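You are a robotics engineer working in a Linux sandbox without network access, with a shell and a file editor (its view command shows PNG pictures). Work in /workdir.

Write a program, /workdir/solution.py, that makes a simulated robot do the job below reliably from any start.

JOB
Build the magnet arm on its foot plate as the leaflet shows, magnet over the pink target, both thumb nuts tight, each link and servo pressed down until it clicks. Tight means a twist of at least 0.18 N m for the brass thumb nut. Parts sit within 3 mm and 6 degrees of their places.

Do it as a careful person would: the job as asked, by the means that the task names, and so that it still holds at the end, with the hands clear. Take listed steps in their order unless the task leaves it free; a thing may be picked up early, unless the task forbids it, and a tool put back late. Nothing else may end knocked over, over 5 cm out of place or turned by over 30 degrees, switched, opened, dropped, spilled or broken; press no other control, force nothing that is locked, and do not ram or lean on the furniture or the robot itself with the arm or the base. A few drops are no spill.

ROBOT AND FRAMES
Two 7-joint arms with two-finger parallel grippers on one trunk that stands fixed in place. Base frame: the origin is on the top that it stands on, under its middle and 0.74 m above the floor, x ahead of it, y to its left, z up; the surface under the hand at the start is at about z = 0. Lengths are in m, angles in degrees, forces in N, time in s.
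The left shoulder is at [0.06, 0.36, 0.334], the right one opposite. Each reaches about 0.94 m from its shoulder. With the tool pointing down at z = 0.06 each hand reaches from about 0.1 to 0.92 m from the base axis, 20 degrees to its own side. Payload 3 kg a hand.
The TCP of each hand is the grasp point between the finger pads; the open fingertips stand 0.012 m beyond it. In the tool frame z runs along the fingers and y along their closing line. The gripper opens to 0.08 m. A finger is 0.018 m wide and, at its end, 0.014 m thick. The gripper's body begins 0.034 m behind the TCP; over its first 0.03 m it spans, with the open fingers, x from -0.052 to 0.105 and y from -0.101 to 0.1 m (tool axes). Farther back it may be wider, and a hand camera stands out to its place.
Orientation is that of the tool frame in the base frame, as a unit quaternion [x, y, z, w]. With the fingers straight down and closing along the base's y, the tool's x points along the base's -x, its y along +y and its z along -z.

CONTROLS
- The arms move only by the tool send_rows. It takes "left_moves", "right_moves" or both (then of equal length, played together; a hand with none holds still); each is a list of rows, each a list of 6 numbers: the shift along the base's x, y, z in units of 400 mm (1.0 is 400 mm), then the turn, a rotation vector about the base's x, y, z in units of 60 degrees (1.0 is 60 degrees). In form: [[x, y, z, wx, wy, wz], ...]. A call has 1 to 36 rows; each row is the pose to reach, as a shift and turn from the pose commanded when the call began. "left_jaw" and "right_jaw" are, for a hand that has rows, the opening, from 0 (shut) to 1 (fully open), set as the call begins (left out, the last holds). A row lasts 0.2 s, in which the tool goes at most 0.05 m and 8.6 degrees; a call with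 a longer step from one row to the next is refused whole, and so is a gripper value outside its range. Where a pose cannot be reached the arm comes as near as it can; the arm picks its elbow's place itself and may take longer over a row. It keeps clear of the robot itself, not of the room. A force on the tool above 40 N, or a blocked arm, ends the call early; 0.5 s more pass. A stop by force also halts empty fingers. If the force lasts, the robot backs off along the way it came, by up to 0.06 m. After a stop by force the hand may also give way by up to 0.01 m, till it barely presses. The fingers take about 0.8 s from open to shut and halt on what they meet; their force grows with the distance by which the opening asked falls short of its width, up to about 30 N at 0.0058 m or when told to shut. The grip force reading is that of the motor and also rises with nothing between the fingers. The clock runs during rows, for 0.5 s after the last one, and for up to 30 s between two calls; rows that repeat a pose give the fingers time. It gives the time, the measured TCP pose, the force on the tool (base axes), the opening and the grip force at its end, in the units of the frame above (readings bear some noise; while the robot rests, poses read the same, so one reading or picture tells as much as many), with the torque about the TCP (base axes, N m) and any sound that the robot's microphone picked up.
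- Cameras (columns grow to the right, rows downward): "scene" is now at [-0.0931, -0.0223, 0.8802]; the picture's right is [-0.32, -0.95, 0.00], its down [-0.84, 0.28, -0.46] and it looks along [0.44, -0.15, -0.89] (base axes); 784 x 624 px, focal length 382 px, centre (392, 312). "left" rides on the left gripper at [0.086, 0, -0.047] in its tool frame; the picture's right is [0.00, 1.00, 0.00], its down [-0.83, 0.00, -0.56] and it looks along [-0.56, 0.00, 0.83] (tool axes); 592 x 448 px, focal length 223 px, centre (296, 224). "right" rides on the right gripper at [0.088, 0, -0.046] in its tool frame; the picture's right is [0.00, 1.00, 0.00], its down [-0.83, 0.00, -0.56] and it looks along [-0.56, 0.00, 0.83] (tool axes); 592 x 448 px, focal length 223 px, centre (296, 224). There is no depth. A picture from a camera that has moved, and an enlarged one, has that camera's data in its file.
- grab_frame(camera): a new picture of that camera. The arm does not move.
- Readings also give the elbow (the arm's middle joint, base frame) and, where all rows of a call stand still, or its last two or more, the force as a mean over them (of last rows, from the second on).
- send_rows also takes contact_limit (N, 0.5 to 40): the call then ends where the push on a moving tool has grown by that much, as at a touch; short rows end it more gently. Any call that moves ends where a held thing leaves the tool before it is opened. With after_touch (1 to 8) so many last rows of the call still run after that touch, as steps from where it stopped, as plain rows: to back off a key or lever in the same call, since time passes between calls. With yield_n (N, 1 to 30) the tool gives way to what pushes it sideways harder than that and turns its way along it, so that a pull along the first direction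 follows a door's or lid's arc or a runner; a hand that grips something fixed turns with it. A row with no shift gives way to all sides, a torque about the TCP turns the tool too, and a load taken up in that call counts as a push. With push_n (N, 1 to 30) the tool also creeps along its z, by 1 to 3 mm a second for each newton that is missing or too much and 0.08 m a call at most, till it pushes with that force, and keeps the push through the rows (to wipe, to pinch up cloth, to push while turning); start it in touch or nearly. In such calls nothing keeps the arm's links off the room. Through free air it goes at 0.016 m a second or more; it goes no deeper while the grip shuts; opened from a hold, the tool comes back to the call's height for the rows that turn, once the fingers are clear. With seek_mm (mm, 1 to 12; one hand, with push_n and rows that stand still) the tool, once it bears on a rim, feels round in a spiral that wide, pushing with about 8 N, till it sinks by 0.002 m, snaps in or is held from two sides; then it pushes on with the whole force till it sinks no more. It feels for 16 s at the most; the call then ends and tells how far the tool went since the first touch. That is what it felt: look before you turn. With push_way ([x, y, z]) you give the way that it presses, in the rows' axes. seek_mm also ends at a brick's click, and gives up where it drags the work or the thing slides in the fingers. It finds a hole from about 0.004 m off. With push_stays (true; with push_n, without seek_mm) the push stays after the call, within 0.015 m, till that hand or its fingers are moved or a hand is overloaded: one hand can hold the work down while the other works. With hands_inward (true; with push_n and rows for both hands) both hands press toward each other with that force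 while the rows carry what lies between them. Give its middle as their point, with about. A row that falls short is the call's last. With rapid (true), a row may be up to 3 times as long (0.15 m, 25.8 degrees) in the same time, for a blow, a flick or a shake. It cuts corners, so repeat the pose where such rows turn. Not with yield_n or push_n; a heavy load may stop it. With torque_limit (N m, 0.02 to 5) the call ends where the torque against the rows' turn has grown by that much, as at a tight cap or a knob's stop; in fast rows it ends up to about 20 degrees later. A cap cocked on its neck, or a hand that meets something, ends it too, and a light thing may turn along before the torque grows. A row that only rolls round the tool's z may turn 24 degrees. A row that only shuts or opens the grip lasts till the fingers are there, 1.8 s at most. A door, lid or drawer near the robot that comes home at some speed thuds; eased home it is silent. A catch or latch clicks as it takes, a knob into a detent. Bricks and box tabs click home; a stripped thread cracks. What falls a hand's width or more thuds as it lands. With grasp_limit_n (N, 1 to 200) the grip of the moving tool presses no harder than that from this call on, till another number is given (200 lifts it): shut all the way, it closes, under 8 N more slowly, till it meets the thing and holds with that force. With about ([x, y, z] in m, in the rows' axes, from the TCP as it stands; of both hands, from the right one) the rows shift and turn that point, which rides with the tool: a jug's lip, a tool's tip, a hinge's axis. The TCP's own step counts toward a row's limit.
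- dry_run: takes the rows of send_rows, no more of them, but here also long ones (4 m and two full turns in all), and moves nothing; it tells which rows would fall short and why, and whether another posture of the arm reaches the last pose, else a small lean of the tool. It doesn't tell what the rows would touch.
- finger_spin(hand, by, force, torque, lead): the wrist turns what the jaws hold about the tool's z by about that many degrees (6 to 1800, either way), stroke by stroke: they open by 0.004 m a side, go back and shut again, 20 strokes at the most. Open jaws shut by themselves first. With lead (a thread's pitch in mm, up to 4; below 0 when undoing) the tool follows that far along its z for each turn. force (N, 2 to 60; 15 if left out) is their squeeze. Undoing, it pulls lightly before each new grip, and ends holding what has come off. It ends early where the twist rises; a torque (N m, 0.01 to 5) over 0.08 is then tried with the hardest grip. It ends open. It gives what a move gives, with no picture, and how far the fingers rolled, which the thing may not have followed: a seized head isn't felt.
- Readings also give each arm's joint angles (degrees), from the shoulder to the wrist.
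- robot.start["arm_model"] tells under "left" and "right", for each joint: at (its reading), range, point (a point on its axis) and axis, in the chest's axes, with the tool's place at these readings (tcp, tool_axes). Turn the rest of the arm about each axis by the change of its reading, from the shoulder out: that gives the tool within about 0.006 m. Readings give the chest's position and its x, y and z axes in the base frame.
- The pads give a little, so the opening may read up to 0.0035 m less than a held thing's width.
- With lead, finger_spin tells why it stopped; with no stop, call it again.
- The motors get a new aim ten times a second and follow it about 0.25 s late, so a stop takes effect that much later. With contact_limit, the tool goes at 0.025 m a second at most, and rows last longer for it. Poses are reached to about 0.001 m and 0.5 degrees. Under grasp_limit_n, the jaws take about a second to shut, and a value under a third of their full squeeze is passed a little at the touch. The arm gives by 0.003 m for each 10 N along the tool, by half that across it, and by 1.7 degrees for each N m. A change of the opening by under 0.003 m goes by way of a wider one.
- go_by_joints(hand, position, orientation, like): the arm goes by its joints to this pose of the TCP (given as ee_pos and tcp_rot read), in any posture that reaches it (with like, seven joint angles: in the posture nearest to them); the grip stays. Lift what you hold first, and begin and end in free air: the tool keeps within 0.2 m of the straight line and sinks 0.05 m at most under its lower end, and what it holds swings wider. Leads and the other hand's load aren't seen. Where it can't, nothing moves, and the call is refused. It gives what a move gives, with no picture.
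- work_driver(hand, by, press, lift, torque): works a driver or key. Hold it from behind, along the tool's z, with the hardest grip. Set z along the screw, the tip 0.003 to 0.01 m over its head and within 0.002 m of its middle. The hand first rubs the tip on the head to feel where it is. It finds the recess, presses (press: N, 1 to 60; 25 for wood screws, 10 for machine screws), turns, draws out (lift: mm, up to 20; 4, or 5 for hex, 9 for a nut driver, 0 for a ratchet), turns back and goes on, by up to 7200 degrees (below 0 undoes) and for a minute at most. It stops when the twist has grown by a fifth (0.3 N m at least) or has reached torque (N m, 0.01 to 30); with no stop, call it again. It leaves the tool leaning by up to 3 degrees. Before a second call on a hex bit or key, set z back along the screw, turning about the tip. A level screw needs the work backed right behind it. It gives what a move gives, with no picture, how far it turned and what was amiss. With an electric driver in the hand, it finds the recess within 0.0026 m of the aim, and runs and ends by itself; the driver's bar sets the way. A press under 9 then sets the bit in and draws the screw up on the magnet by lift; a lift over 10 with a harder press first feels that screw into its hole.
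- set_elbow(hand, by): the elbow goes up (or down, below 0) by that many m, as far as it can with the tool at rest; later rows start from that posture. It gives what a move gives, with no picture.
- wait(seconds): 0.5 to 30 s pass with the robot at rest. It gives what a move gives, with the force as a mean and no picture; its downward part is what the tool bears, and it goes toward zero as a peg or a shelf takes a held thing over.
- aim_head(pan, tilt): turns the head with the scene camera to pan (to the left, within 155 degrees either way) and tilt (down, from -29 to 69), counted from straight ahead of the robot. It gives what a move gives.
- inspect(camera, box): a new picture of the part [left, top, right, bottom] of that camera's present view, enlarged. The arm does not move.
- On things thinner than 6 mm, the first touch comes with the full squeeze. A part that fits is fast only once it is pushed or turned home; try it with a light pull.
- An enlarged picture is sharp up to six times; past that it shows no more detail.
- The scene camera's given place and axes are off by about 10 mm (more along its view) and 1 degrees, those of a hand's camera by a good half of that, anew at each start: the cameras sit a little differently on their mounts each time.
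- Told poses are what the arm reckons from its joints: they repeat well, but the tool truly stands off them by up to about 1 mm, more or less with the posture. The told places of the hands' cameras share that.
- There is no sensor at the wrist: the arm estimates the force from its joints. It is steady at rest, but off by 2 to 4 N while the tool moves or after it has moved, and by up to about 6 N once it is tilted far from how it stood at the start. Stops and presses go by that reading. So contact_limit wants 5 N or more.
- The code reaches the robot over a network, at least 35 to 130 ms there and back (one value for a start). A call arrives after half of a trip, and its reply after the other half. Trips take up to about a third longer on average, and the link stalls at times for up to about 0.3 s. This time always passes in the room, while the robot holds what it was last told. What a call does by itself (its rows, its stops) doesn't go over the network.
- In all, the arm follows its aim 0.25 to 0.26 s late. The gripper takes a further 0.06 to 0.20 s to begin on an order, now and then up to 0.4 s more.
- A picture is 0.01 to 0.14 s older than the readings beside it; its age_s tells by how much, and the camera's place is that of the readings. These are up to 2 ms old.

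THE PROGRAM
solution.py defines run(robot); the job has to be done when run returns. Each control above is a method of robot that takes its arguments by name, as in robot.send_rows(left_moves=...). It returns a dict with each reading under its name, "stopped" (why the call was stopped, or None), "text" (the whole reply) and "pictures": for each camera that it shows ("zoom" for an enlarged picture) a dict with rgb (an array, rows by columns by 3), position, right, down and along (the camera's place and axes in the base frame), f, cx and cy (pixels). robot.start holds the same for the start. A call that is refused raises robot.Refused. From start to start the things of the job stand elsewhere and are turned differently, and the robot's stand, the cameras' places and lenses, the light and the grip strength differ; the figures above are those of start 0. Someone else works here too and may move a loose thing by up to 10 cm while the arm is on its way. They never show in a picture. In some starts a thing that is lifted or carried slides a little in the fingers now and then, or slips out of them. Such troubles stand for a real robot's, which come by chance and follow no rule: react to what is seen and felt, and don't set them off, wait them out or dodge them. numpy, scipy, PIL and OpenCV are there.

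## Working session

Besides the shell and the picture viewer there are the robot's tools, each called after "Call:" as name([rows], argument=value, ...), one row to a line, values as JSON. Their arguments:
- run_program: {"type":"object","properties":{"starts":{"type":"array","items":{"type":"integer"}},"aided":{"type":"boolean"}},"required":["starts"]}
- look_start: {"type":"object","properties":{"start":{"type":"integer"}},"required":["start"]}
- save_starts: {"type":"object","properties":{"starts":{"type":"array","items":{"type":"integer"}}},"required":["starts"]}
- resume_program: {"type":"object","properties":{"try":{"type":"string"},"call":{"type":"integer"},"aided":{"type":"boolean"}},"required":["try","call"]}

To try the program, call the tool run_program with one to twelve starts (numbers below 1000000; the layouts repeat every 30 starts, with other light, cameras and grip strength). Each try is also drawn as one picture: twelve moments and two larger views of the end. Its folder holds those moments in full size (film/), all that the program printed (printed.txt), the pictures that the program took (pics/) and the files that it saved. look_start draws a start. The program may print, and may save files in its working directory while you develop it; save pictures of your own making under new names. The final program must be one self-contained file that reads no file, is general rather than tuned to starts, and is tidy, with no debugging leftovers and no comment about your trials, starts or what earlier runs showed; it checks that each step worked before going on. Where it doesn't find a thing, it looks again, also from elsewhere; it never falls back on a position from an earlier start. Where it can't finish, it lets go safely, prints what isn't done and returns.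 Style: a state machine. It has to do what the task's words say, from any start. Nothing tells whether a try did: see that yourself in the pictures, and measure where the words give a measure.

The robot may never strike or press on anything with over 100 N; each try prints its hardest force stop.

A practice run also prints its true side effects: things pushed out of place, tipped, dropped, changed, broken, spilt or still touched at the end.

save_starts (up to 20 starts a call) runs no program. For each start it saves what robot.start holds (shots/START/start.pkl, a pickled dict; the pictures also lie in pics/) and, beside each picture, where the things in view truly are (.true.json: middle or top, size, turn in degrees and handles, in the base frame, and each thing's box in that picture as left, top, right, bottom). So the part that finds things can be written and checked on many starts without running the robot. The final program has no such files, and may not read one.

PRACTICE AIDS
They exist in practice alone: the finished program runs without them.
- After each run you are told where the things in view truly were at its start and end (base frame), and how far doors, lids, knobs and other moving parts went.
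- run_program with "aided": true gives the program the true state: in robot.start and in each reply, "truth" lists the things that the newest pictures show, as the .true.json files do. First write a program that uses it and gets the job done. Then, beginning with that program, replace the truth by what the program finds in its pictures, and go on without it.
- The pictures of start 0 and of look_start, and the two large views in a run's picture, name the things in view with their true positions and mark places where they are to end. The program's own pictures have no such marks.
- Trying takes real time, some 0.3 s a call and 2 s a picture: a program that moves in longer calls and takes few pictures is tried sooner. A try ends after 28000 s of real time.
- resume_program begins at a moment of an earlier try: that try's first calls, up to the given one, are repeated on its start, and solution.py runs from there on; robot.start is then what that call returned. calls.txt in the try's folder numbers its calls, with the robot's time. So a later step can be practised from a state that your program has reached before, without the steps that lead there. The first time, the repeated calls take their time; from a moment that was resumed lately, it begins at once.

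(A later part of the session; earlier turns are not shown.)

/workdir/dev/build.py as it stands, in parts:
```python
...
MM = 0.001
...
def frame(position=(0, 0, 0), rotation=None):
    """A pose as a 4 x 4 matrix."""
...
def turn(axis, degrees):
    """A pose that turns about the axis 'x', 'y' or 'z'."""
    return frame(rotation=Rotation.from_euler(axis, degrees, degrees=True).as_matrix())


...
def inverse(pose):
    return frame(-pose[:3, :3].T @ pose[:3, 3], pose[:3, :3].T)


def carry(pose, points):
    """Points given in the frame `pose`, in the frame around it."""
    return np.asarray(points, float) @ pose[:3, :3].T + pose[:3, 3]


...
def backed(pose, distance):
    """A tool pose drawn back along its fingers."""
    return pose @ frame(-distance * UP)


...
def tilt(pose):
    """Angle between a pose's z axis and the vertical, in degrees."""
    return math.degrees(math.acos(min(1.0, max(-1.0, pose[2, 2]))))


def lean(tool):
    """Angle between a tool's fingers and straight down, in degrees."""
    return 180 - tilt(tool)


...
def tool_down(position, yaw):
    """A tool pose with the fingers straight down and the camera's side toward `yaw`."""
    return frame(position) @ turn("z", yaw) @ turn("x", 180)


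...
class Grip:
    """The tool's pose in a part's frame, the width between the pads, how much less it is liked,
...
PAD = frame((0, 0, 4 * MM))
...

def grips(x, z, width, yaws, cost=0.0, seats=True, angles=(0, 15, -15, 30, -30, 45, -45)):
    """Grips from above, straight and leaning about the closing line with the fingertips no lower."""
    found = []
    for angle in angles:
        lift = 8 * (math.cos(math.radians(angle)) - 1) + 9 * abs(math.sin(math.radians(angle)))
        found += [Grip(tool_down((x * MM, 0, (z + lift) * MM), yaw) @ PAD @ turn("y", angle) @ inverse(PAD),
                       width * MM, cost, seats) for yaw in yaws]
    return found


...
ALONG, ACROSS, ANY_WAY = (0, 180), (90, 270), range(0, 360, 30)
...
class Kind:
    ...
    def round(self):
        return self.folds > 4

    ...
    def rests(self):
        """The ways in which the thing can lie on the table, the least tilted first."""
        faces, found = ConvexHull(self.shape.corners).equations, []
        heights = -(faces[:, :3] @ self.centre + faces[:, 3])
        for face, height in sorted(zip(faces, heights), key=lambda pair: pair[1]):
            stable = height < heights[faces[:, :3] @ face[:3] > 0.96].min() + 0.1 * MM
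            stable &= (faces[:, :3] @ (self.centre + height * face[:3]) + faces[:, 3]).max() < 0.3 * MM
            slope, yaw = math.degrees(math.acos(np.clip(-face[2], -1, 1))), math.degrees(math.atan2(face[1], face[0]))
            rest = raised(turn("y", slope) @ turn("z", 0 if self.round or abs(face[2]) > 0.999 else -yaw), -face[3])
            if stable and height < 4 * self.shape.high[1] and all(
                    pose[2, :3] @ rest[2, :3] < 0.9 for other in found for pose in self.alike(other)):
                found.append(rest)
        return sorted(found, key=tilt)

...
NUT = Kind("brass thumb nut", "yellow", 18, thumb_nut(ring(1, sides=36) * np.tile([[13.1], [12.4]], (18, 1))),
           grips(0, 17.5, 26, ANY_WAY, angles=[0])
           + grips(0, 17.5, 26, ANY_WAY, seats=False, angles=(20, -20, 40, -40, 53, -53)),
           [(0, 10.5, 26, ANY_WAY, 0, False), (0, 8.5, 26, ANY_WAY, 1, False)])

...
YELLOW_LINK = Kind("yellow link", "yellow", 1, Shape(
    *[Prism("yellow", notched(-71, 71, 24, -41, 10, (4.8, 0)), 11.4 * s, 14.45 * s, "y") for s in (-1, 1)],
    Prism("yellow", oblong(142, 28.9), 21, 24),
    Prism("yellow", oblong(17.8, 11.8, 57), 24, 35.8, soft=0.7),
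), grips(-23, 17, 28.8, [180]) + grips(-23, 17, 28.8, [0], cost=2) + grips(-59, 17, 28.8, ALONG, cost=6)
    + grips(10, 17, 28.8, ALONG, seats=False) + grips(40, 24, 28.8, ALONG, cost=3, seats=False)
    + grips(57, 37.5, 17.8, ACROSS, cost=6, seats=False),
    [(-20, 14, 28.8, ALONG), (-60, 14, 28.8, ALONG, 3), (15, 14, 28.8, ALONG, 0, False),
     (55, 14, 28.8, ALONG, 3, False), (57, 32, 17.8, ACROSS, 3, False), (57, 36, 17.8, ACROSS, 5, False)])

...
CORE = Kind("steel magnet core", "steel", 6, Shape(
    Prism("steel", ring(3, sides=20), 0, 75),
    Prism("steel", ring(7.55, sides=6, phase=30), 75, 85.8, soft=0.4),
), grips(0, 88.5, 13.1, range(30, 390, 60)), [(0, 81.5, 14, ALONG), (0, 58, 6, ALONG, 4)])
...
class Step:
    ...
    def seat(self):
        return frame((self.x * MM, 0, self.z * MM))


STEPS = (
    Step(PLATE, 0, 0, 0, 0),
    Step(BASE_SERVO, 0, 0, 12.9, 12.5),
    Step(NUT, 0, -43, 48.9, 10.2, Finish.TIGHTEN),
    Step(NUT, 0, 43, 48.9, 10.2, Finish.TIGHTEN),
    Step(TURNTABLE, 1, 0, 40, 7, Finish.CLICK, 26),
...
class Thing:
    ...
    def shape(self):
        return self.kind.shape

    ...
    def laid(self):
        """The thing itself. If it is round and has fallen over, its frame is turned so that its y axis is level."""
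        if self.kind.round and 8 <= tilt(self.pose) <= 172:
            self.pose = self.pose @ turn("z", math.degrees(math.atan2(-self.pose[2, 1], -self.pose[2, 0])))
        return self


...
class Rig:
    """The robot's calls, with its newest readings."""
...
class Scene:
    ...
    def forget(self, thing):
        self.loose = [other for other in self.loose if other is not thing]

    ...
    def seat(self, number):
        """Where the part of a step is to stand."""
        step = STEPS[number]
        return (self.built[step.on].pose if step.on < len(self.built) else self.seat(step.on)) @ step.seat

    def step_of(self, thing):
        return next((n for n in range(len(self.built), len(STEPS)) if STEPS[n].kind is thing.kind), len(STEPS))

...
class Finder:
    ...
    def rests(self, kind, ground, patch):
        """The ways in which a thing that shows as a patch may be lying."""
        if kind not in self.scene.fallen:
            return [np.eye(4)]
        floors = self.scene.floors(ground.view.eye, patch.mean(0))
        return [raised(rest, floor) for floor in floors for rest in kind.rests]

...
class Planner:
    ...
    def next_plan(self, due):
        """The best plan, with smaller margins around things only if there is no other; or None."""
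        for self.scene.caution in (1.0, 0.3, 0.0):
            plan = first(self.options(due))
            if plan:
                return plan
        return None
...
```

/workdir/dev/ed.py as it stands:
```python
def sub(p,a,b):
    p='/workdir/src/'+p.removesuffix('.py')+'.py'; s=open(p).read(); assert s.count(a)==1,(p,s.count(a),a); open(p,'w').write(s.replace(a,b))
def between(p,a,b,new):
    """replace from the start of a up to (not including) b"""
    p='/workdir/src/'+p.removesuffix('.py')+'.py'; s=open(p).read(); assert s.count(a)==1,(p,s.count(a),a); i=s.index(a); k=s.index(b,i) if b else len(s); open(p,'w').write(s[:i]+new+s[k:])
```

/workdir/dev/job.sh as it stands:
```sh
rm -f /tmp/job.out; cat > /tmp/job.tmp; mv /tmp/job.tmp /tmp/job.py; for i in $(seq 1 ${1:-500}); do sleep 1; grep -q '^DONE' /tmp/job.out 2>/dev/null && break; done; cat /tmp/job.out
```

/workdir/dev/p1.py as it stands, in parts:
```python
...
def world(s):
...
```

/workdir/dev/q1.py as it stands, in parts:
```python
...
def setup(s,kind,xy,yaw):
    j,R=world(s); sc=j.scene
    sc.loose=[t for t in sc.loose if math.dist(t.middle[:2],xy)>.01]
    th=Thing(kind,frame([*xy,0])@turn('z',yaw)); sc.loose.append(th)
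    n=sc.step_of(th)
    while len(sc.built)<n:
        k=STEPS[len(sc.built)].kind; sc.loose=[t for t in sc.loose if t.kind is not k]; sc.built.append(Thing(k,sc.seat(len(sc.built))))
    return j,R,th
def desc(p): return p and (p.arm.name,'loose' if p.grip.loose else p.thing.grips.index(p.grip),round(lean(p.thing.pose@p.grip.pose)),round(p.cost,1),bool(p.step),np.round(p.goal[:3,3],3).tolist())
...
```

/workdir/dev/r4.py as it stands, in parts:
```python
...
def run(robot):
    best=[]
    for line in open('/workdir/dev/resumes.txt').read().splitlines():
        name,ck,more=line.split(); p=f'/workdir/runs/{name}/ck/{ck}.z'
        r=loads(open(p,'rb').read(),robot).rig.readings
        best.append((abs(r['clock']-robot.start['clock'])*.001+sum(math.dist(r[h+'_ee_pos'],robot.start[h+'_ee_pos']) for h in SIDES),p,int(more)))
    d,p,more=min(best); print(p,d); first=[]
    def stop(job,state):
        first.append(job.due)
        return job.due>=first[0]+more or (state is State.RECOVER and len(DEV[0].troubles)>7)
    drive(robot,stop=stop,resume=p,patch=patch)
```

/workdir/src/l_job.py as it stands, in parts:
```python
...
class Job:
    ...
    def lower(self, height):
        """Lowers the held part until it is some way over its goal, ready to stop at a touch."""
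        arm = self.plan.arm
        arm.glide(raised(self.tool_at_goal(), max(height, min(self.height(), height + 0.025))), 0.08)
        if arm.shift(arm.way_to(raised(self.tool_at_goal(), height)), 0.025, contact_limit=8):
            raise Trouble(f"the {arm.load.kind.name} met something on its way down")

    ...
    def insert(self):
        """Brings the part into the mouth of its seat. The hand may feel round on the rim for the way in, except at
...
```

```bash
cd /workdir; cat src/j_scene.py; cat dev/p1.py
```

```text
# ---------------------------------------------------------------- what is where

class Scene:
    """What the robot knows of the table. `built` follows STEPS, so it begins with the plate.
    `fallen` holds the kinds that may no longer stand upright on the table.
    `caution` scales the margins that are kept around things."""

    def __init__(self):
        self.walls, self.caution = Walls(), 1.0
        self.leaflets, self.built, self.loose, self.fallen = [], [], [], set()
        self.clutter = np.zeros((0, 4))
        self.bare = np.zeros(Ground.PLACES.shape[:2], bool)

    @property
    def things(self):
        return self.leaflets + self.built + self.loose

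    def missing(self):
        """The kinds of the parts that are still needed and whose place is not known."""
        kinds = [step.kind for step in STEPS[len(self.built):]]
        for thing in self.loose:
            if thing.kind in kinds:
                kinds.remove(thing.kind)
        return kinds

    def forget(self, thing):
        self.loose = [other for other in self.loose if other is not thing]

    def doubt_top(self):
        """Counts the topmost snapped part as loose in its seat; with the elbow servo also the link that bears it."""
        step = STEPS[len(self.built) - 1]
        for _ in range((step.finish is Finish.CLICK) + (step.kind is ELBOW_SERVO)):
            self.loose.append(self.built.pop())
            self.fallen.add(self.loose[-1].kind)

    def seat(self, number):
        """Where the part of a step is to stand."""
        step = STEPS[number]
        return (self.built[step.on].pose if step.on < len(self.built) else self.seat(step.on)) @ step.seat

    def step_of(self, thing):
        return next((n for n in range(len(self.built), len(STEPS)) if STEPS[n].kind is thing.kind), len(STEPS))

    def over_seat(self, thing):
        """How high a part that counts as loose stands over its seat; infinite if it does not stand there.
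        The joints' play lets a seat stray the more, the farther out on the arm it is."""
        number = self.step_of(thing)
        if number != len(self.built) or not thing.upright:
            return math.inf
        *aside, height = thing.pose[:3, 3] - self.seat(number)[:3, 3]
        play = 3 * MM + 0.025 * math.dist(thing.pose[:2, 3], self.built[0].pose[:2, 3]) * (number >= FIRST_FRAIL)
        return height if math.hypot(*aside) < play and height > -4 * MM else math.inf

    def has_entered(self, thing):
        return self.over_seat(thing) < (STEPS[len(self.built)].depth - 2.5) * MM

    def floors(self, eye, spot):
        """The heights of the table and of the built parts that the line from an eye to a spot passes just over."""
        cloud, heights = np.concatenate([carry(thing.pose, thing.shape.cloud) for thing in self.built]), {0.0}
        for height in np.arange(0.01, 0.27, 0.005):
            point = spot + (eye - spot) * height / eye[2]
            top = cloud[np.linalg.norm(cloud[:, :2] - point[:2], axis=1) < 0.008, 2].max(initial=0)
            if 0.004 < height - top < 0.03 and min(abs(top - other) for other in heights) > 0.008:
                heights.add(top)
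        return sorted(heights)[:3]

    def obstacles(self, without=(), until=0, snug=False):
        """Spheres on everything in the way, as it will stand when the step `until` is due. A brush would knock the
        snapped parts loose, so only `snug` strokes, at a seat or at a part up there, may come close to them."""
        tower = self.built + [Thing(STEPS[n].kind, self.seat(n)) for n in range(len(self.built), until)]
        loose = [thing for thing in self.loose if thing not in without and self.step_of(thing) >= until]
        snug = snug or any(thing.perched for thing in without)
        groups = ((tower[1:FIRST_FRAIL], 0.0), (tower[FIRST_FRAIL:], 0.0 if snug else 7 * MM),
                  (tower[:1] + loose, 2.5 * MM), (self.leaflets, 10 * MM))
        return np.concatenate([self.clutter] + [spheres(carry(thing.pose, thing.shape.cloud), self.caution * margin)
                                                for things, margin in groups for thing in things])

    def space(self, arm, without=(), until=0, least=-MM, snug=False):
        return Space(arm, self.obstacles(without, until, snug), self.walls, least)


def resting_prior(kind, pose, shift=6):
    """How far a thing that rests on the table may be from a guess of its pose."""
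    if kind is PLATE:
        return stiffness(pose, (15, 15, 15), (1, 1, 4))
    return stiffness(pose, (shift, shift, 1), (0.5, 0.5, 8 if kind.folds < 360 or pose[2, 2] ** 2 < 0.9 else 0.01))


def turned(kind, pose, axis, degrees):
    """A pose turned about the thing's middle, around an axis of the base."""
    middle = carry(pose, kind.shape.middle)
    return frame(middle) @ turn(axis, degrees) @ frame(-middle) @ pose


def propped_up(kind, pose, eye):
    """Poses that look from an eye much like that of a long thing lying flat, but have one of its ends raised."""
    size = kind.shape.high - kind.shape.low
    ends = carry(pose, kind.shape.middle + np.outer((-0.5, 0.5), size * (size == size.max())))
    for (foot, end), rise in product((ends, ends[::-1]), (0.02, 0.035, 0.052)):
        if rise < 0.7 * math.dist(foot[:2], end[:2]):
            top = end + (eye - end) * rise / (eye[2] - end[2])
            tip = frame(foot, Rotation.align_vectors([top - foot], [end - foot])[0].as_matrix()) @ frame(-foot)
            yield from (tip @ pose, frame(top - carry(tip, end)) @ tip @ pose)


def touches(thing, others, within):
    tree = cKDTree(carry(thing.pose, thing.shape.cloud))
    return any(tree.query(carry(other.pose, other.shape.cloud))[0].min() < within for other in others)


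def resting_fit(view, kind, guesses, reach, others, may_lean, most=900):
    """The best fit of a thing that lies flat as in some guess, unless it clearly leans or lies higher.
    That is believed more readily where it touches another thing, and never where it would reach into the table."""
    fits = [best_fit(view, kind, [guess], reach, partial(resting_prior, kind), others, most) for guess in guesses]
    for fit, guess in zip(fits, guesses) if may_lean else ():
        fit.score -= 0.08 * max(0, abs(fit.pose[2, 3] - guess[2, 3]) / MM - 2)
    flat = max(fits, key=merit)
    if not may_lean:
        return flat
    prior = partial(stiffness, shift=(6, 6, 5), tilt=(10, 10, 10), spinless=kind.folds == 360)
    fits = [best_fit(view, kind, [flat.pose] + [turned(kind, flat.pose, *swing) for swing in product("xy", (15, -15))],
                     reach, prior, others, most)]
    for pose in propped_up(kind, flat.pose, view.eye) if flat.score > 0.15 else ():
        if touches(Thing(kind, pose), others, 0.015):
            fit = best_fit(view, kind, [pose], reach, prior, others, most)
            fits += [fit] * int(abs(Thing(kind, fit.pose).floor - Thing(kind, flat.pose).floor) < 5 * MM)
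    leaning = max(fits, key=merit)
    thing = Thing(kind, leaning.pose)
    better = leaning.score > flat.score + (0.06 if touches(thing, others, 0.009) else 0.15)
    return leaning if better and thing.floor > -3 * MM else flat


@dataclass
class Sighting:
    """A camera's told pose, and the plate's pose as fitted in that camera's frame."""
    told: np.ndarray
    seen: np.ndarray
    weight: np.ndarray


def reconcile(sightings, plate, plate_spread):
    """The correction of a camera's pose, and the plate's pose, that agree best with some sightings."""
    floor = np.diag(np.repeat([0.3 * MM, math.radians(0.08)], 3) ** 2)
    roots = [np.linalg.cholesky(np.linalg.inv(np.linalg.inv(seen.weight + np.eye(6)) + floor)).T for seen in sightings]
    spread = np.r_[np.full(3, 0.01), np.full(3, 0.02), plate_spread * np.array([1, 1, 0.03, 0.4, 0.4, 4])]

    def misfit(x):
        back = inverse(plate @ twist(x[6:]))
        return np.concatenate([root @ untwist(back @ seen.told @ twist(x[:6]) @ seen.seen)
                               for root, seen in zip(roots, sightings)] + [x / spread])

    best = least_squares(misfit, np.zeros(12), x_scale=0.001)
    DEV[0].log("reconcile", best.x * 1000, round(best.cost, 1))  #D
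    return twist(best.x[:6]), level(plate @ twist(best.x[6:] * (1, 1, 0, 1, 1, 1)))


class Finder:
    """Finds things in pictures and enters them in the scene."""

    ORDER = (YELLOW_LINK, RED_LINK, BRACKET, BASE_SERVO, SHOULDER_SERVO, ELBOW_SERVO, TURNTABLE, COIL, NUT, CORE)
    FROM_AFAR = {NUT: PLAIN_NUT}
    COLUMNS = Ground.PLACES[::5, ::5, None] + np.arange(0.01, 0.12, 0.012)[:, None] * UP

    def __init__(self, rig, scene):
        self.rig, self.scene = rig, scene
        self.empty, self.taken = np.zeros((2, *self.COLUMNS.shape[:3]), bool)

    def landmarks(self, view):
        """Finds the leaflets, which stand before the wall ahead, and the side wall in a wide picture."""
        ground = Ground(view, self.rig.body())
        leaflets = self.scene.leaflets = ground.leaflets()
        back = max((leaflet.corners[:, 0].max() for leaflet in leaflets), default=math.inf)
        self.scene.walls = Walls(ground.right_edge(leaflets), back)
        DEV[0].log("landmarks", [(l.pose[:2, 3], heading(l.pose)) for l in leaflets], self.scene.walls.side, back)  #D

    def strips(self, first):
        """Enlarged pictures of the head's camera across the table, beginning near y = first."""
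        for y in sorted(np.arange(self.scene.walls.side + 0.15, 0.5, 0.27), key=lambda y: abs(y - first)):
            yield self.rig.head.look(np.array([(x, y + side, 0) for x in (0.03, 0.53) for side in (-0.2, 0.2)]))

    def known(self, camera):
        """What is known to be in a camera's view. While the core is missing, its block is looked at afresh."""
        unsure = BLOCK if CORE in self.scene.missing() else None
        return [thing for thing in self.scene.things if thing.kind is not unsure] + camera.blinkers()

    def ground(self, camera, view):
        ground = Ground(view, self.rig.body())
        ground.read_paints(self.scene.walls.side, self.known(camera))
        return ground

    def rests(self, kind, ground, patch):
        """The ways in which a thing that shows as a patch may be lying."""
        if kind not in self.scene.fallen:
            return [np.eye(4)]
        floors = self.scene.floors(ground.view.eye, patch.mean(0))
        return [raised(rest, floor) for floor in floors for rest in kind.rests]

    def identify(self, camera, ground, kind, looks):
        """An enlarged picture of a thing of a kind that a ground shows, and its fit there; or None.
        `looks` is the kind as it appears from afar."""
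        blockers, options = self.known(camera) if kind is CORE_IN_BLOCK else self.blockers(camera, None), []
        least = 0.0 if kind in (PLATE, CORE, CORE_IN_BLOCK) else 0.3
        for patch in ground.patches(looks, self.scene.built if kind in self.scene.fallen else [])[:6]:
            guesses = [sorted(ground.guesses(looks, rest, patch), key=lambda guess: -guess[0])
                       for rest in self.rests(kind, ground, patch)]
            top = max((found[0][0] for found in guesses if found), default=-1)
            if top > least:
                options.append((top, [pose for found in guesses for value, pose in found[:14] if value > top - 0.25]))
        for top, poses in sorted(options, key=lambda option: -option[0])[:3]:
            view = camera.look(np.concatenate([carry(pose, looks.shape.corners) for pose in poses]), 0.01)
            fit = resting_fit(view, kind, poses, 0.008 if kind is PLATE else 0.006, blockers,
                              kind in self.scene.fallen, 500)
            paint = ground.agreement(*ground.silhouette(looks.shape, fit.pose))
            spill = ground.spill(Thing(looks, fit.pose))
            DEV[0].found(camera, view, looks, fit, top=top, paint=paint, spill=spill, guesses=len(poses))  #D
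            plain = fit.score - spill > 0.7 and fit.count > 120 and paint > 0.15
            painted = kind is PLATE or paint > max(least, top - 0.3)
            if plain or (painted and fit.score - spill > 0.47 and fit.count > 70):
                return view, fit
        return None

    def at_seat(self, camera, view):
        """The part that is due, if a camera sees it in its seat, standing on it or toppled on it; in a list."""
        scene = self.scene
        step, seat = STEPS[len(scene.built)], scene.seat(len(scene.built))
        kind, mouth = step.kind, seat[2, 3] + step.depth * MM
        standing = [raised(seat, height * MM) for height in np.linspace(0, step.depth, 2 + int(step.depth / 7))]
        toppled = [kind.grounded(turned(kind, seat, axis, angle), mouth - sunk * MM)
                   for axis, angle, sunk in product("xy", (25, -25, 55, -55, 90, -90), (2, 11))]
        corners = np.concatenate([carry(pose, kind.shape.corners) for pose in standing])
        if camera is self.rig.head or view.shows(view.pixels(corners)).mean() < 0.9:
            return []
        view = camera.look(corners, 0.015)
        for guesses, shift, swing, enough in (standing, 4, 3, 0.48), (toppled, 5, 10, 0.52):
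            prior = partial(stiffness, shift=(shift,) * 3, tilt=(swing, swing, swing + 2), spinless=kind is COIL)
            fit_near = partial(best_fit, view, kind, reach=1.5 * shift * MM, prior=prior, most=500,
                               blockers=self.blockers(camera, None))
            fits = [(fit_near([guess]), guess) for guess in guesses]
            near = [fit for fit, guess in fits if fit.count > 70 and gap(fit.pose, guess)[0] < 0.022]
            fit = fit_near([max(near, key=merit).pose]) if near else Fit(seat)
            DEV[0].found(camera, view, kind, fit, seat=1)  #D
            if fit.score > enough:
                return [Thing(kind, fit.pose).laid()]
        return []

    def find(self, camera, ground, kind):
        """What a picture shows of a missing part: that part, with its block if it stands in one; or nothing."""
        scene, fallen = self.scene, kind in self.scene.fallen
        seated = fallen and kind is STEPS[len(scene.built)].kind and self.at_seat(camera, ground.view)
        if seated:
            return seated
        if kind is CORE:
            found = self.identify(camera, ground, CORE_IN_BLOCK, CORE_IN_BLOCK)
            if found:
                scene.loose = [thing for thing in scene.loose if thing.kind is not BLOCK]
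                return [Thing(BLOCK, found[1].pose), Thing(CORE, raised(found[1].pose, 4 * MM))]
        found = (fallen or kind is not CORE) and self.identify(camera, ground, kind, self.FROM_AFAR.get(kind, kind))
        return [Thing(kind, found[1].pose).laid()] if found else []

    def scan(self, camera, view):
        """Looks for the missing parts in one picture, and notes where else it shows the table to be bare or taken."""
        scene = self.scene
        ground = self.ground(camera, view)
        for kind in sorted(scene.missing(), key=self.ORDER.index):
            things = self.find(camera, ground, kind)
            if things:
                scene.loose = scene.loose + things
                ground.free &= ~grown(ground.behind(things), 3)
                apart = np.linalg.norm(scene.clutter[:, :2] - things[0].middle[:2], axis=1)
                scene.clutter = scene.clutter[apart > things[0].shape.radius + 0.01]
        scene.bare |= ground.free & ~ground.odd
        cells, odd = ground.cells(self.COLUMNS), grown(cv2.erode(ground.odd.astype(np.uint8), np.ones((5, 5))), 5)
        self.empty |= (ground.free & ~odd)[cells]
        self.taken |= (ground.free & odd & ~grown(ground.behind(scene.things), 8))[cells]

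    def map_clutter(self):
        """Enters all else that stands on the table, as columns that no picture looks through."""
        points = self.COLUMNS[np.logical_and.accumulate(~self.empty & self.taken[..., :1], axis=2)]
        known = np.r_[self.scene.obstacles(), MAST, self.rig.feet]
        distance, nearest = cKDTree(known[:, :2]).query(points[:, :2])
        self.scene.clutter = spheres(points[distance > known[nearest, 3] + 0.015], 0.008)

    def blockers(self, camera, thing):
        held = [camera.held] if camera.load else []
        return [other for other in self.scene.things if other is not thing] + held + camera.blinkers()

    def refit(self, camera, view, thing, reach, doubt=False):
        """The best fit of a loose thing near its known pose; in doubt also in the poses that look much like it."""
        kind, fallen, turns = thing.kind, thing.kind in self.scene.fallen, [np.eye(4)]
        if doubt and kind is CORE:
            turns.append(turn("z", 30))
        elif doubt:
            turns = [twin for twin in kind.twins if fallen or tilt(twin) < 1]
        guesses = [kind.grounded(thing.pose @ motion, thing.floor) for motion in turns]
        return resting_fit(view, kind, guesses, reach, self.blockers(camera, thing), fallen)

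    def drop_the_moved(self, camera, view):
        """Forgets the loose parts that a picture should show plainly and does not."""
        for thing in self.scene.loose:
            points = carry(thing.pose, thing.shape.cloud)
            plain = view.shows(view.pixels(points)) & ~hidden_by(self.blockers(camera, thing), points, view.eye)
            if thing.kind not in (BLOCK, CORE) and plain.mean() > 0.85 and view.scale(thing.middle) > 700:
                fit = self.refit(camera, view, thing, 0.005)
                DEV[0].found(camera, view, thing.kind, fit, neighbour=1)  #D
                if fit.score < 0.33:
                    self.scene.forget(thing)


from data import *
import json,sys,time
from multiprocessing import Pool
def truth(s):
    T={}
    for c in ('scene','left','right'):
        for t in json.load(open(f'/workdir/shots/{s}/pics/000_{c}.true.json'))['things']: T[(t['name'],tuple(t['centre']))]=t
    if s in STARTS: return truths(data(s))
    return list(T.values())
class Fake:
    class Refused(Exception): pass
    def __init__(s,st): s.det=0; s.start=dict(st); s.r=dict(st,stopped=None,text=''); s.n=0
    def put(s,h,T,j): s.r=dict(s.r); s.r[h+'_ee_pos']=T[:3,3]; s.r[h+'_tcp_rot']=Rotation.from_matrix(T[:3,:3]).as_quat(); s.r[h+'_joint angles']=j; return s.r
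    def go_by_joints(s,hand,position,orientation,like): s.n+=1; return s.put(hand,frame(position,Rotation.from_quat(orientation).as_matrix()),np.array(like))
    def send_rows(s,**k):
        for a in s.rig.arms:
            if a.name+'_moves' in k:
                w=np.array(k[a.name+'_moves'][-1])*np.repeat([.4,math.pi/3],3); T=a.pose; T=frame(T[:3,3]+w[:3],Rotation.from_rotvec(w[3:]).as_matrix()@T[:3,:3]); J=a.kinematics.postures(T); G,ok=a.kinematics.glide(a.joints,T)
                if ok[0] and (G>a.kinematics.low+2).all() and (G<a.kinematics.high-2).all(): J=G
                if not len(J): raise s.Refused('unreachable')
                s.put(a.name,T,J[np.abs(J-a.joints).max(1).argmin()])
                if a.name+'_jaw' in k: s.r[a.name+'_grip_width']=k[a.name+'_jaw']*.08
        return s.r
def world(s):
    R=Fake(pickle.load(open(f'/workdir/shots/{s}/start.pkl','rb'))); j=Job(R); R.rig=j.rig; sc=j.scene; T=truth(s)
    for a in j.rig.arms: a.glide(raised(a.pose,.08))
    j.park_both()
    ly=[t for t in T if t['name']=='magnet arm leaflet'][0]['centre'][1]; ty=pickle.load(open('ty.pkl','rb'))[s]
    sc.built=[Thing(PLATE,frame([.355,ty,0])@turn('z',-90))]; sc.walls=Walls(ty-.61,.70); sc.wall=ty-.61; sc.bare[:]=(Ground.X[:,None]>0.0)&(Ground.X[:,None]<.6)&(Ground.Y>sc.wall)&(Ground.Y<.5)
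    for t in T:
        if t['name'] in KN: sc.loose.append(Thing(KN[t['name']],tpose(t)))
        elif 'wood' in t['name']: sc.loose.append(Thing(BLOCK,tpose(t)))
        elif 'leaflet' in t['name']: sc.leaflets.append(Thing(CARD,tpose(t)@frame([0,-.0965,0])))

    return j,R
OFF=.168
_g=Space.grow
def grow(s,*a): s.arm.rig.robot.det+=1; return _g(s,*a)
Space.grow=grow
def one(s):
    j,R=world(s); sc=j.scene; out=[]; t0=time.process_time(); fails=0
    while len(sc.built)<len(STEPS):
        n=len(sc.built)
        if STEPS[n].kind in sc.missing() and not any(t.kind is STEPS[n].kind for t in sc.loose): sc.built.append(Thing(STEPS[n].kind,sc.seat(n))); out.append('-'); continue
        p=None
        try:
            R.det=0; j.choose(); p=j.plan; a,th,g=p.arm,p.thing,p.grip
            j.free_space(a); pose,acc=j.pick_access(sc.space(a,[th])); a.jaws(g.opening); sc.space(a).travel(acc.far,acc.joints); a.glide(pose)
            a.jaws(g.width); sc.forget(th); a.load=Load(th.kind,inverse(g.pose),g.width); a.shift(lift_of(th.kind)*UP); sp=sc.space(a); j.tries=1; sp.travel(*j.sight_line()); a.glide(j.tool_at_goal()); j.let_go(Thing(th.kind,p.goal))
            (sc.built if p.step else sc.loose).append(Thing(th.kind,p.goal))
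            lean=round(math.degrees(math.acos(min(1,-g.pose[2,2]))))
            out.append(f"{'' if p.step else 'MOVE'}{th.kind.name.split()[0][:4]}:{a.name[0]}{p.cost:.0f}"+(f'/{lean}' if lean else '')+(f'~{R.det}' if R.det else ''))
        except Trouble as e:
            out.append(f'[{STEPS[n].kind.name}: {e}]'); fails+=1
            if p:
                j.planner.dislike(p); p.arm.load=None
                if p.thing not in sc.loose: sc.loose.append(p.thing)
                p.arm.shift(.05*UP)
            if not p or fails>6:
                sc.forget([t for t in sc.loose if t.kind is STEPS[n].kind][0]); sc.built.append(Thing(STEPS[n].kind,sc.seat(n)))
        if len(out)>30: break
    return f'{s} {time.process_time()-t0:.0f}s hops {R.n} '+' '.join(out)
if __name__=='__main__':
    if sys.argv[1:]==['off']:
        C=pickle.load(open('cams.pkl','rb'))
        for s in STARTS: print(C[s]['plate'][:2,3],C[s]['plate'][1,3]-[t for t in truths(data(s)) if t['name']=='magnet arm leaflet'][0]['centre'][1])
    else:
      with Pool(2) as p:
        for r in p.imap(one,[int(a) for a in sys.argv[1:]] or range(20)): print(r,flush=True)
```

```bash
cd /workdir/dev; cp -r ../src /tmp/src_bak_044; sed -n 318,337p ../src/l_job.py; cat > /tmp/e.py <<'EOF'
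import sys; sys.path.insert(0,'/workdir/dev')
from ed import *
sub('d_parts','''def grips(x, z, width, yaws, cost=0.0, seats=True, angles=(0, 15, -15, 30, -30, 45, -45)):
    """Grips from above, straight and leaning about the closing line with the fingertips no lower."""''',
'''def grips(x, z, width, yaws, cost=0.0, seats=True, angles=(0, 15, -15, 30, -30, 45, -45), short=0):
    """Grips from above, straight and leaning about the closing line with the fingertips no lower.
    The fingers may stop `short` of their full depth."""''')
sub('d_parts','''        found += [Grip(tool_down((x * MM, 0, (z + lift) * MM), yaw) @ PAD @ turn("y", angle) @ inverse(PAD),
                       width * MM, cost, seats) for yaw in yaws]''',
'''        leaning = backed(PAD @ turn("y", angle) @ inverse(PAD), short * MM)
        found += [Grip(tool_down((x * MM, 0, (z + lift) * MM), yaw) @ leaning, width * MM, cost, seats) for yaw in yaws]''')
sub('d_parts','''angles=(20, -20, 40, -40, 53, -53)),''','''angles=(20, -20, 40, -40, 53, -53))
           + grips(0, 17.5, 26, range(0, 360, 15), cost=3, seats=False, angles=[55.5], short=4.5),''')
sub('d_parts','height < 4 * self.shape.high[1]','height < 4.8 * self.shape.high[1]')
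sub('d_parts','grips(-59, 17, 28.8, ALONG, cost=6)','grips(-59, 17, 28.8, ALONG, cost=16)')
sub('d_parts','(-60, 14, 28.8, ALONG, 3), (15, 14, 28.8, ALONG, 0, False),\n     (55, 14, 28.8, ALONG, 3, False)','(-60, 14, 28.8, ALONG, 12), (15, 14, 28.8, ALONG, 0, False),\n     (55, 14, 28.8, ALONG, 9, False)')
EOF
python -B /tmp/e.py && sh mk.sh; pkill -f srv.py; export OMP_NUM_THREADS=1 OPENBLAS_NUM_THREADS=1; (nohup python -B srv.py >/tmp/srv.txt 2>&1 &); cat mk.sh srv.py; head -20 data.py; sh job.sh 300 <<'EOF'
Rig.report=lambda s,n:None
def chain(j,th,n=6):
    sc=j.scene; want=th.kind
    for i in range(n):
        t0=time.process_time()
        due=[t for t in sc.loose if t.kind is want]
        p=j.planner.next_plan(due)
        if not p: print('   NONE'); return
        print('  ',p.thing.kind.name,desc(p),'tilt',round(tilt(p.thing.pose)),'->',round(tilt(p.goal)),round(tilt(p.settled)),'lean at goal',round(lean(p.goal@p.grip.pose)),'pad',np.round(carry(p.grip.pose,PAD[:3,3])*1000).tolist(),round(time.process_time()-t0,1),'s',flush=True)
        if p.step: return
        sc.forget(p.thing); sc.loose.append(Thing(p.thing.kind,p.settled).laid())
print([(round(tilt(r))) for r in YELLOW_LINK.rests],[(round(tilt(r))) for r in CORE.rests])
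j,R,th=setup(29,NUT,(.080,-.024),0); chain(j,th)
def lying(s,kind,xy,yaw,rest):
    j,R=world(s); sc=j.scene; sc.loose=[t for t in sc.loose if t.kind is not kind]
    pose=turn('z',yaw)@kind.rests[rest]; pose=frame(np.r_[xy,0]-carry(pose,kind.shape.middle)*(1,1,0))@pose
    th=Thing(kind,pose); sc.loose.append(th); n=sc.step_of(th)
    while len(sc.built)<n:
        k=STEPS[len(sc.built)].kind; sc.loose=[t for t in sc.loose if t.kind is not k]; sc.built.append(Thing(k,sc.seat(len(sc.built))))
    return j,R,th
for yaw in (-117,63,0):
    j,R,th=lying(0,YELLOW_LINK,(.276,.036),yaw,-1); print(yaw); chain(j,th)
EOF
```

```text
            cost = space.awkwardness(joints)[0] / 100 + (math.hypot(x, y) / 135) ** 2
            within_reach = arrived[0] and cost < 1
            if x == y == 0 or (within_reach and space.stroke_room(above, look, arm.width, arm.load) > 8 * MM):
                options.append((cost - self.share_seen(look), look, joints[0]))
        options.sort(key=lambda option: option[0])
        DEV[0].log("sight", [(round(o[0], 2), np.round((o[1] - above)[:2, 3] * 1000)) for o in options[:3]], len(options))  #D
        return options[(self.tries - 1) % 3 % len(options)][1:]

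    @property
    def mouth(self):
        """Where the held part's foot stands when it first meets its seat."""
        return self.plan.goal[:3, 3] + self.plan.step.depth * MM * UP

    def measure_load(self, view):
        """Measures how the part lies in the fingers, also if it has slid or swung between the pads."""
        arm, kind = self.plan.arm, self.plan.arm.load.kind

        def fit_with(slides, swings, reach, slide, swing):
            spread = np.array([0.4, swing, 0.5])
            if kind.round:
cd /workdir; cat src/[a-z]_*.py > dev/build.py
# keeps the pinches cached between experiments
import socket,sys,io,traceback,contextlib,os,time
from q1 import *
G=globals()
while True:
    if os.path.exists('/tmp/job.py'):
        code=open('/tmp/job.py').read(); os.remove('/tmp/job.py')
        with open('/tmp/job.out','w',buffering=1) as f, contextlib.redirect_stdout(f):
            try: exec(code,G)
            except BaseException: print(traceback.format_exc())
            print('DONE')
    time.sleep(.3)
from vis import *
STARTS=[0,5,6,9,11,13,18,44]
def data(s):
    D=pickle.load(open(f'/workdir/runs/015_start{s}/data.pkl','rb'))
    for e in D:
        p=dict(e['pic']); p['rgb']=cv2.imdecode(p['rgb'],1); e['picture']=p
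    return D
KINDS=list(dict.fromkeys(s.kind for s in STEPS[1:])); KN={k.name:k for k in KINDS}
def truths(D):
    T={}
    for e in D:
        for t in e['truth']: T[(t['name'],round(t['centre'][0],2),round(t['centre'][1],2))]=t
    return list(T.values())
def tpose(t): return frame(t['centre'][:2]+[t['foot_top_z'][0]])@turn('z',t['yaw'])
[0, 90, 90, 90, 126, 126, 174] [87]
   brass thumb nut ('left', 2, 0, np.float64(7.9), True, [0.355, 0.073, 0.049]) tilt 0 -> 0 0 lean at goal 0 pad [0.0, -0.0, 14.0] 6.9 s
-117
   yellow link ('right', 57, 36, np.float64(12.0), False, [0.228, 0.046, 0.071]) tilt 174 -> 90 90 lean at goal 60 pad [-20.0, 0.0, 14.0] 17.4 s
   yellow link ('left', 63, 45, np.float64(14.5), False, [0.219, 0.111, 0.012]) tilt 90 -> 10 0 lean at goal 35 pad [-20.0, 0.0, 14.0] 2.6 s
   yellow link ('right', 0, 0, np.float64(7.4), True, [0.355, -0.211, 0.206]) tilt 0 -> 0 0 lean at goal 0 pad [-23.0, 0.0, 13.0] 0.9 s
63
   yellow link ('left', 57, 36, np.float64(14.4), False, [0.23, 0.135, 0.071]) tilt 174 -> 90 90 lean at goal 60 pad [-20.0, 0.0, 14.0] 5.8 s
   yellow link ('right', 173, 0, np.float64(26.6), False, [0.236, 0.062, 0.036]) tilt 90 -> 30 0 lean at goal 60 pad [-60.0, 0.0, 14.0] 3.6 s
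   yellow link ('right', 0, 0, np.float64(7.4), True, [0.355, -0.211, 0.206]) tilt 0 -> 0 0 lean at goal 0 pad [-23.0, 0.0, 13.0] 0.6 s
0
   yellow link ('right', 59, 36, np.float64(23.3), False, [0.229, 0.046, 0.071]) tilt 174 -> 90 90 lean at goal 60 pad [-25.0, 0.0, 13.0] 4.6 s
   yellow link ('left', 63, 45, np.float64(14.8), False, [0.259, 0.071, 0.012]) tilt 90 -> 10 0 lean at goal 35 pad [-20.0, 0.0, 14.0] 2.2 s
   yellow link ('left', 0, 0, np.float64(4.4), True, [0.355, -0.211, 0.206]) tilt 0 -> 0 0 lean at goal 0 pad [-23.0, 0.0, 13.0] 0.9 s
DONE
```

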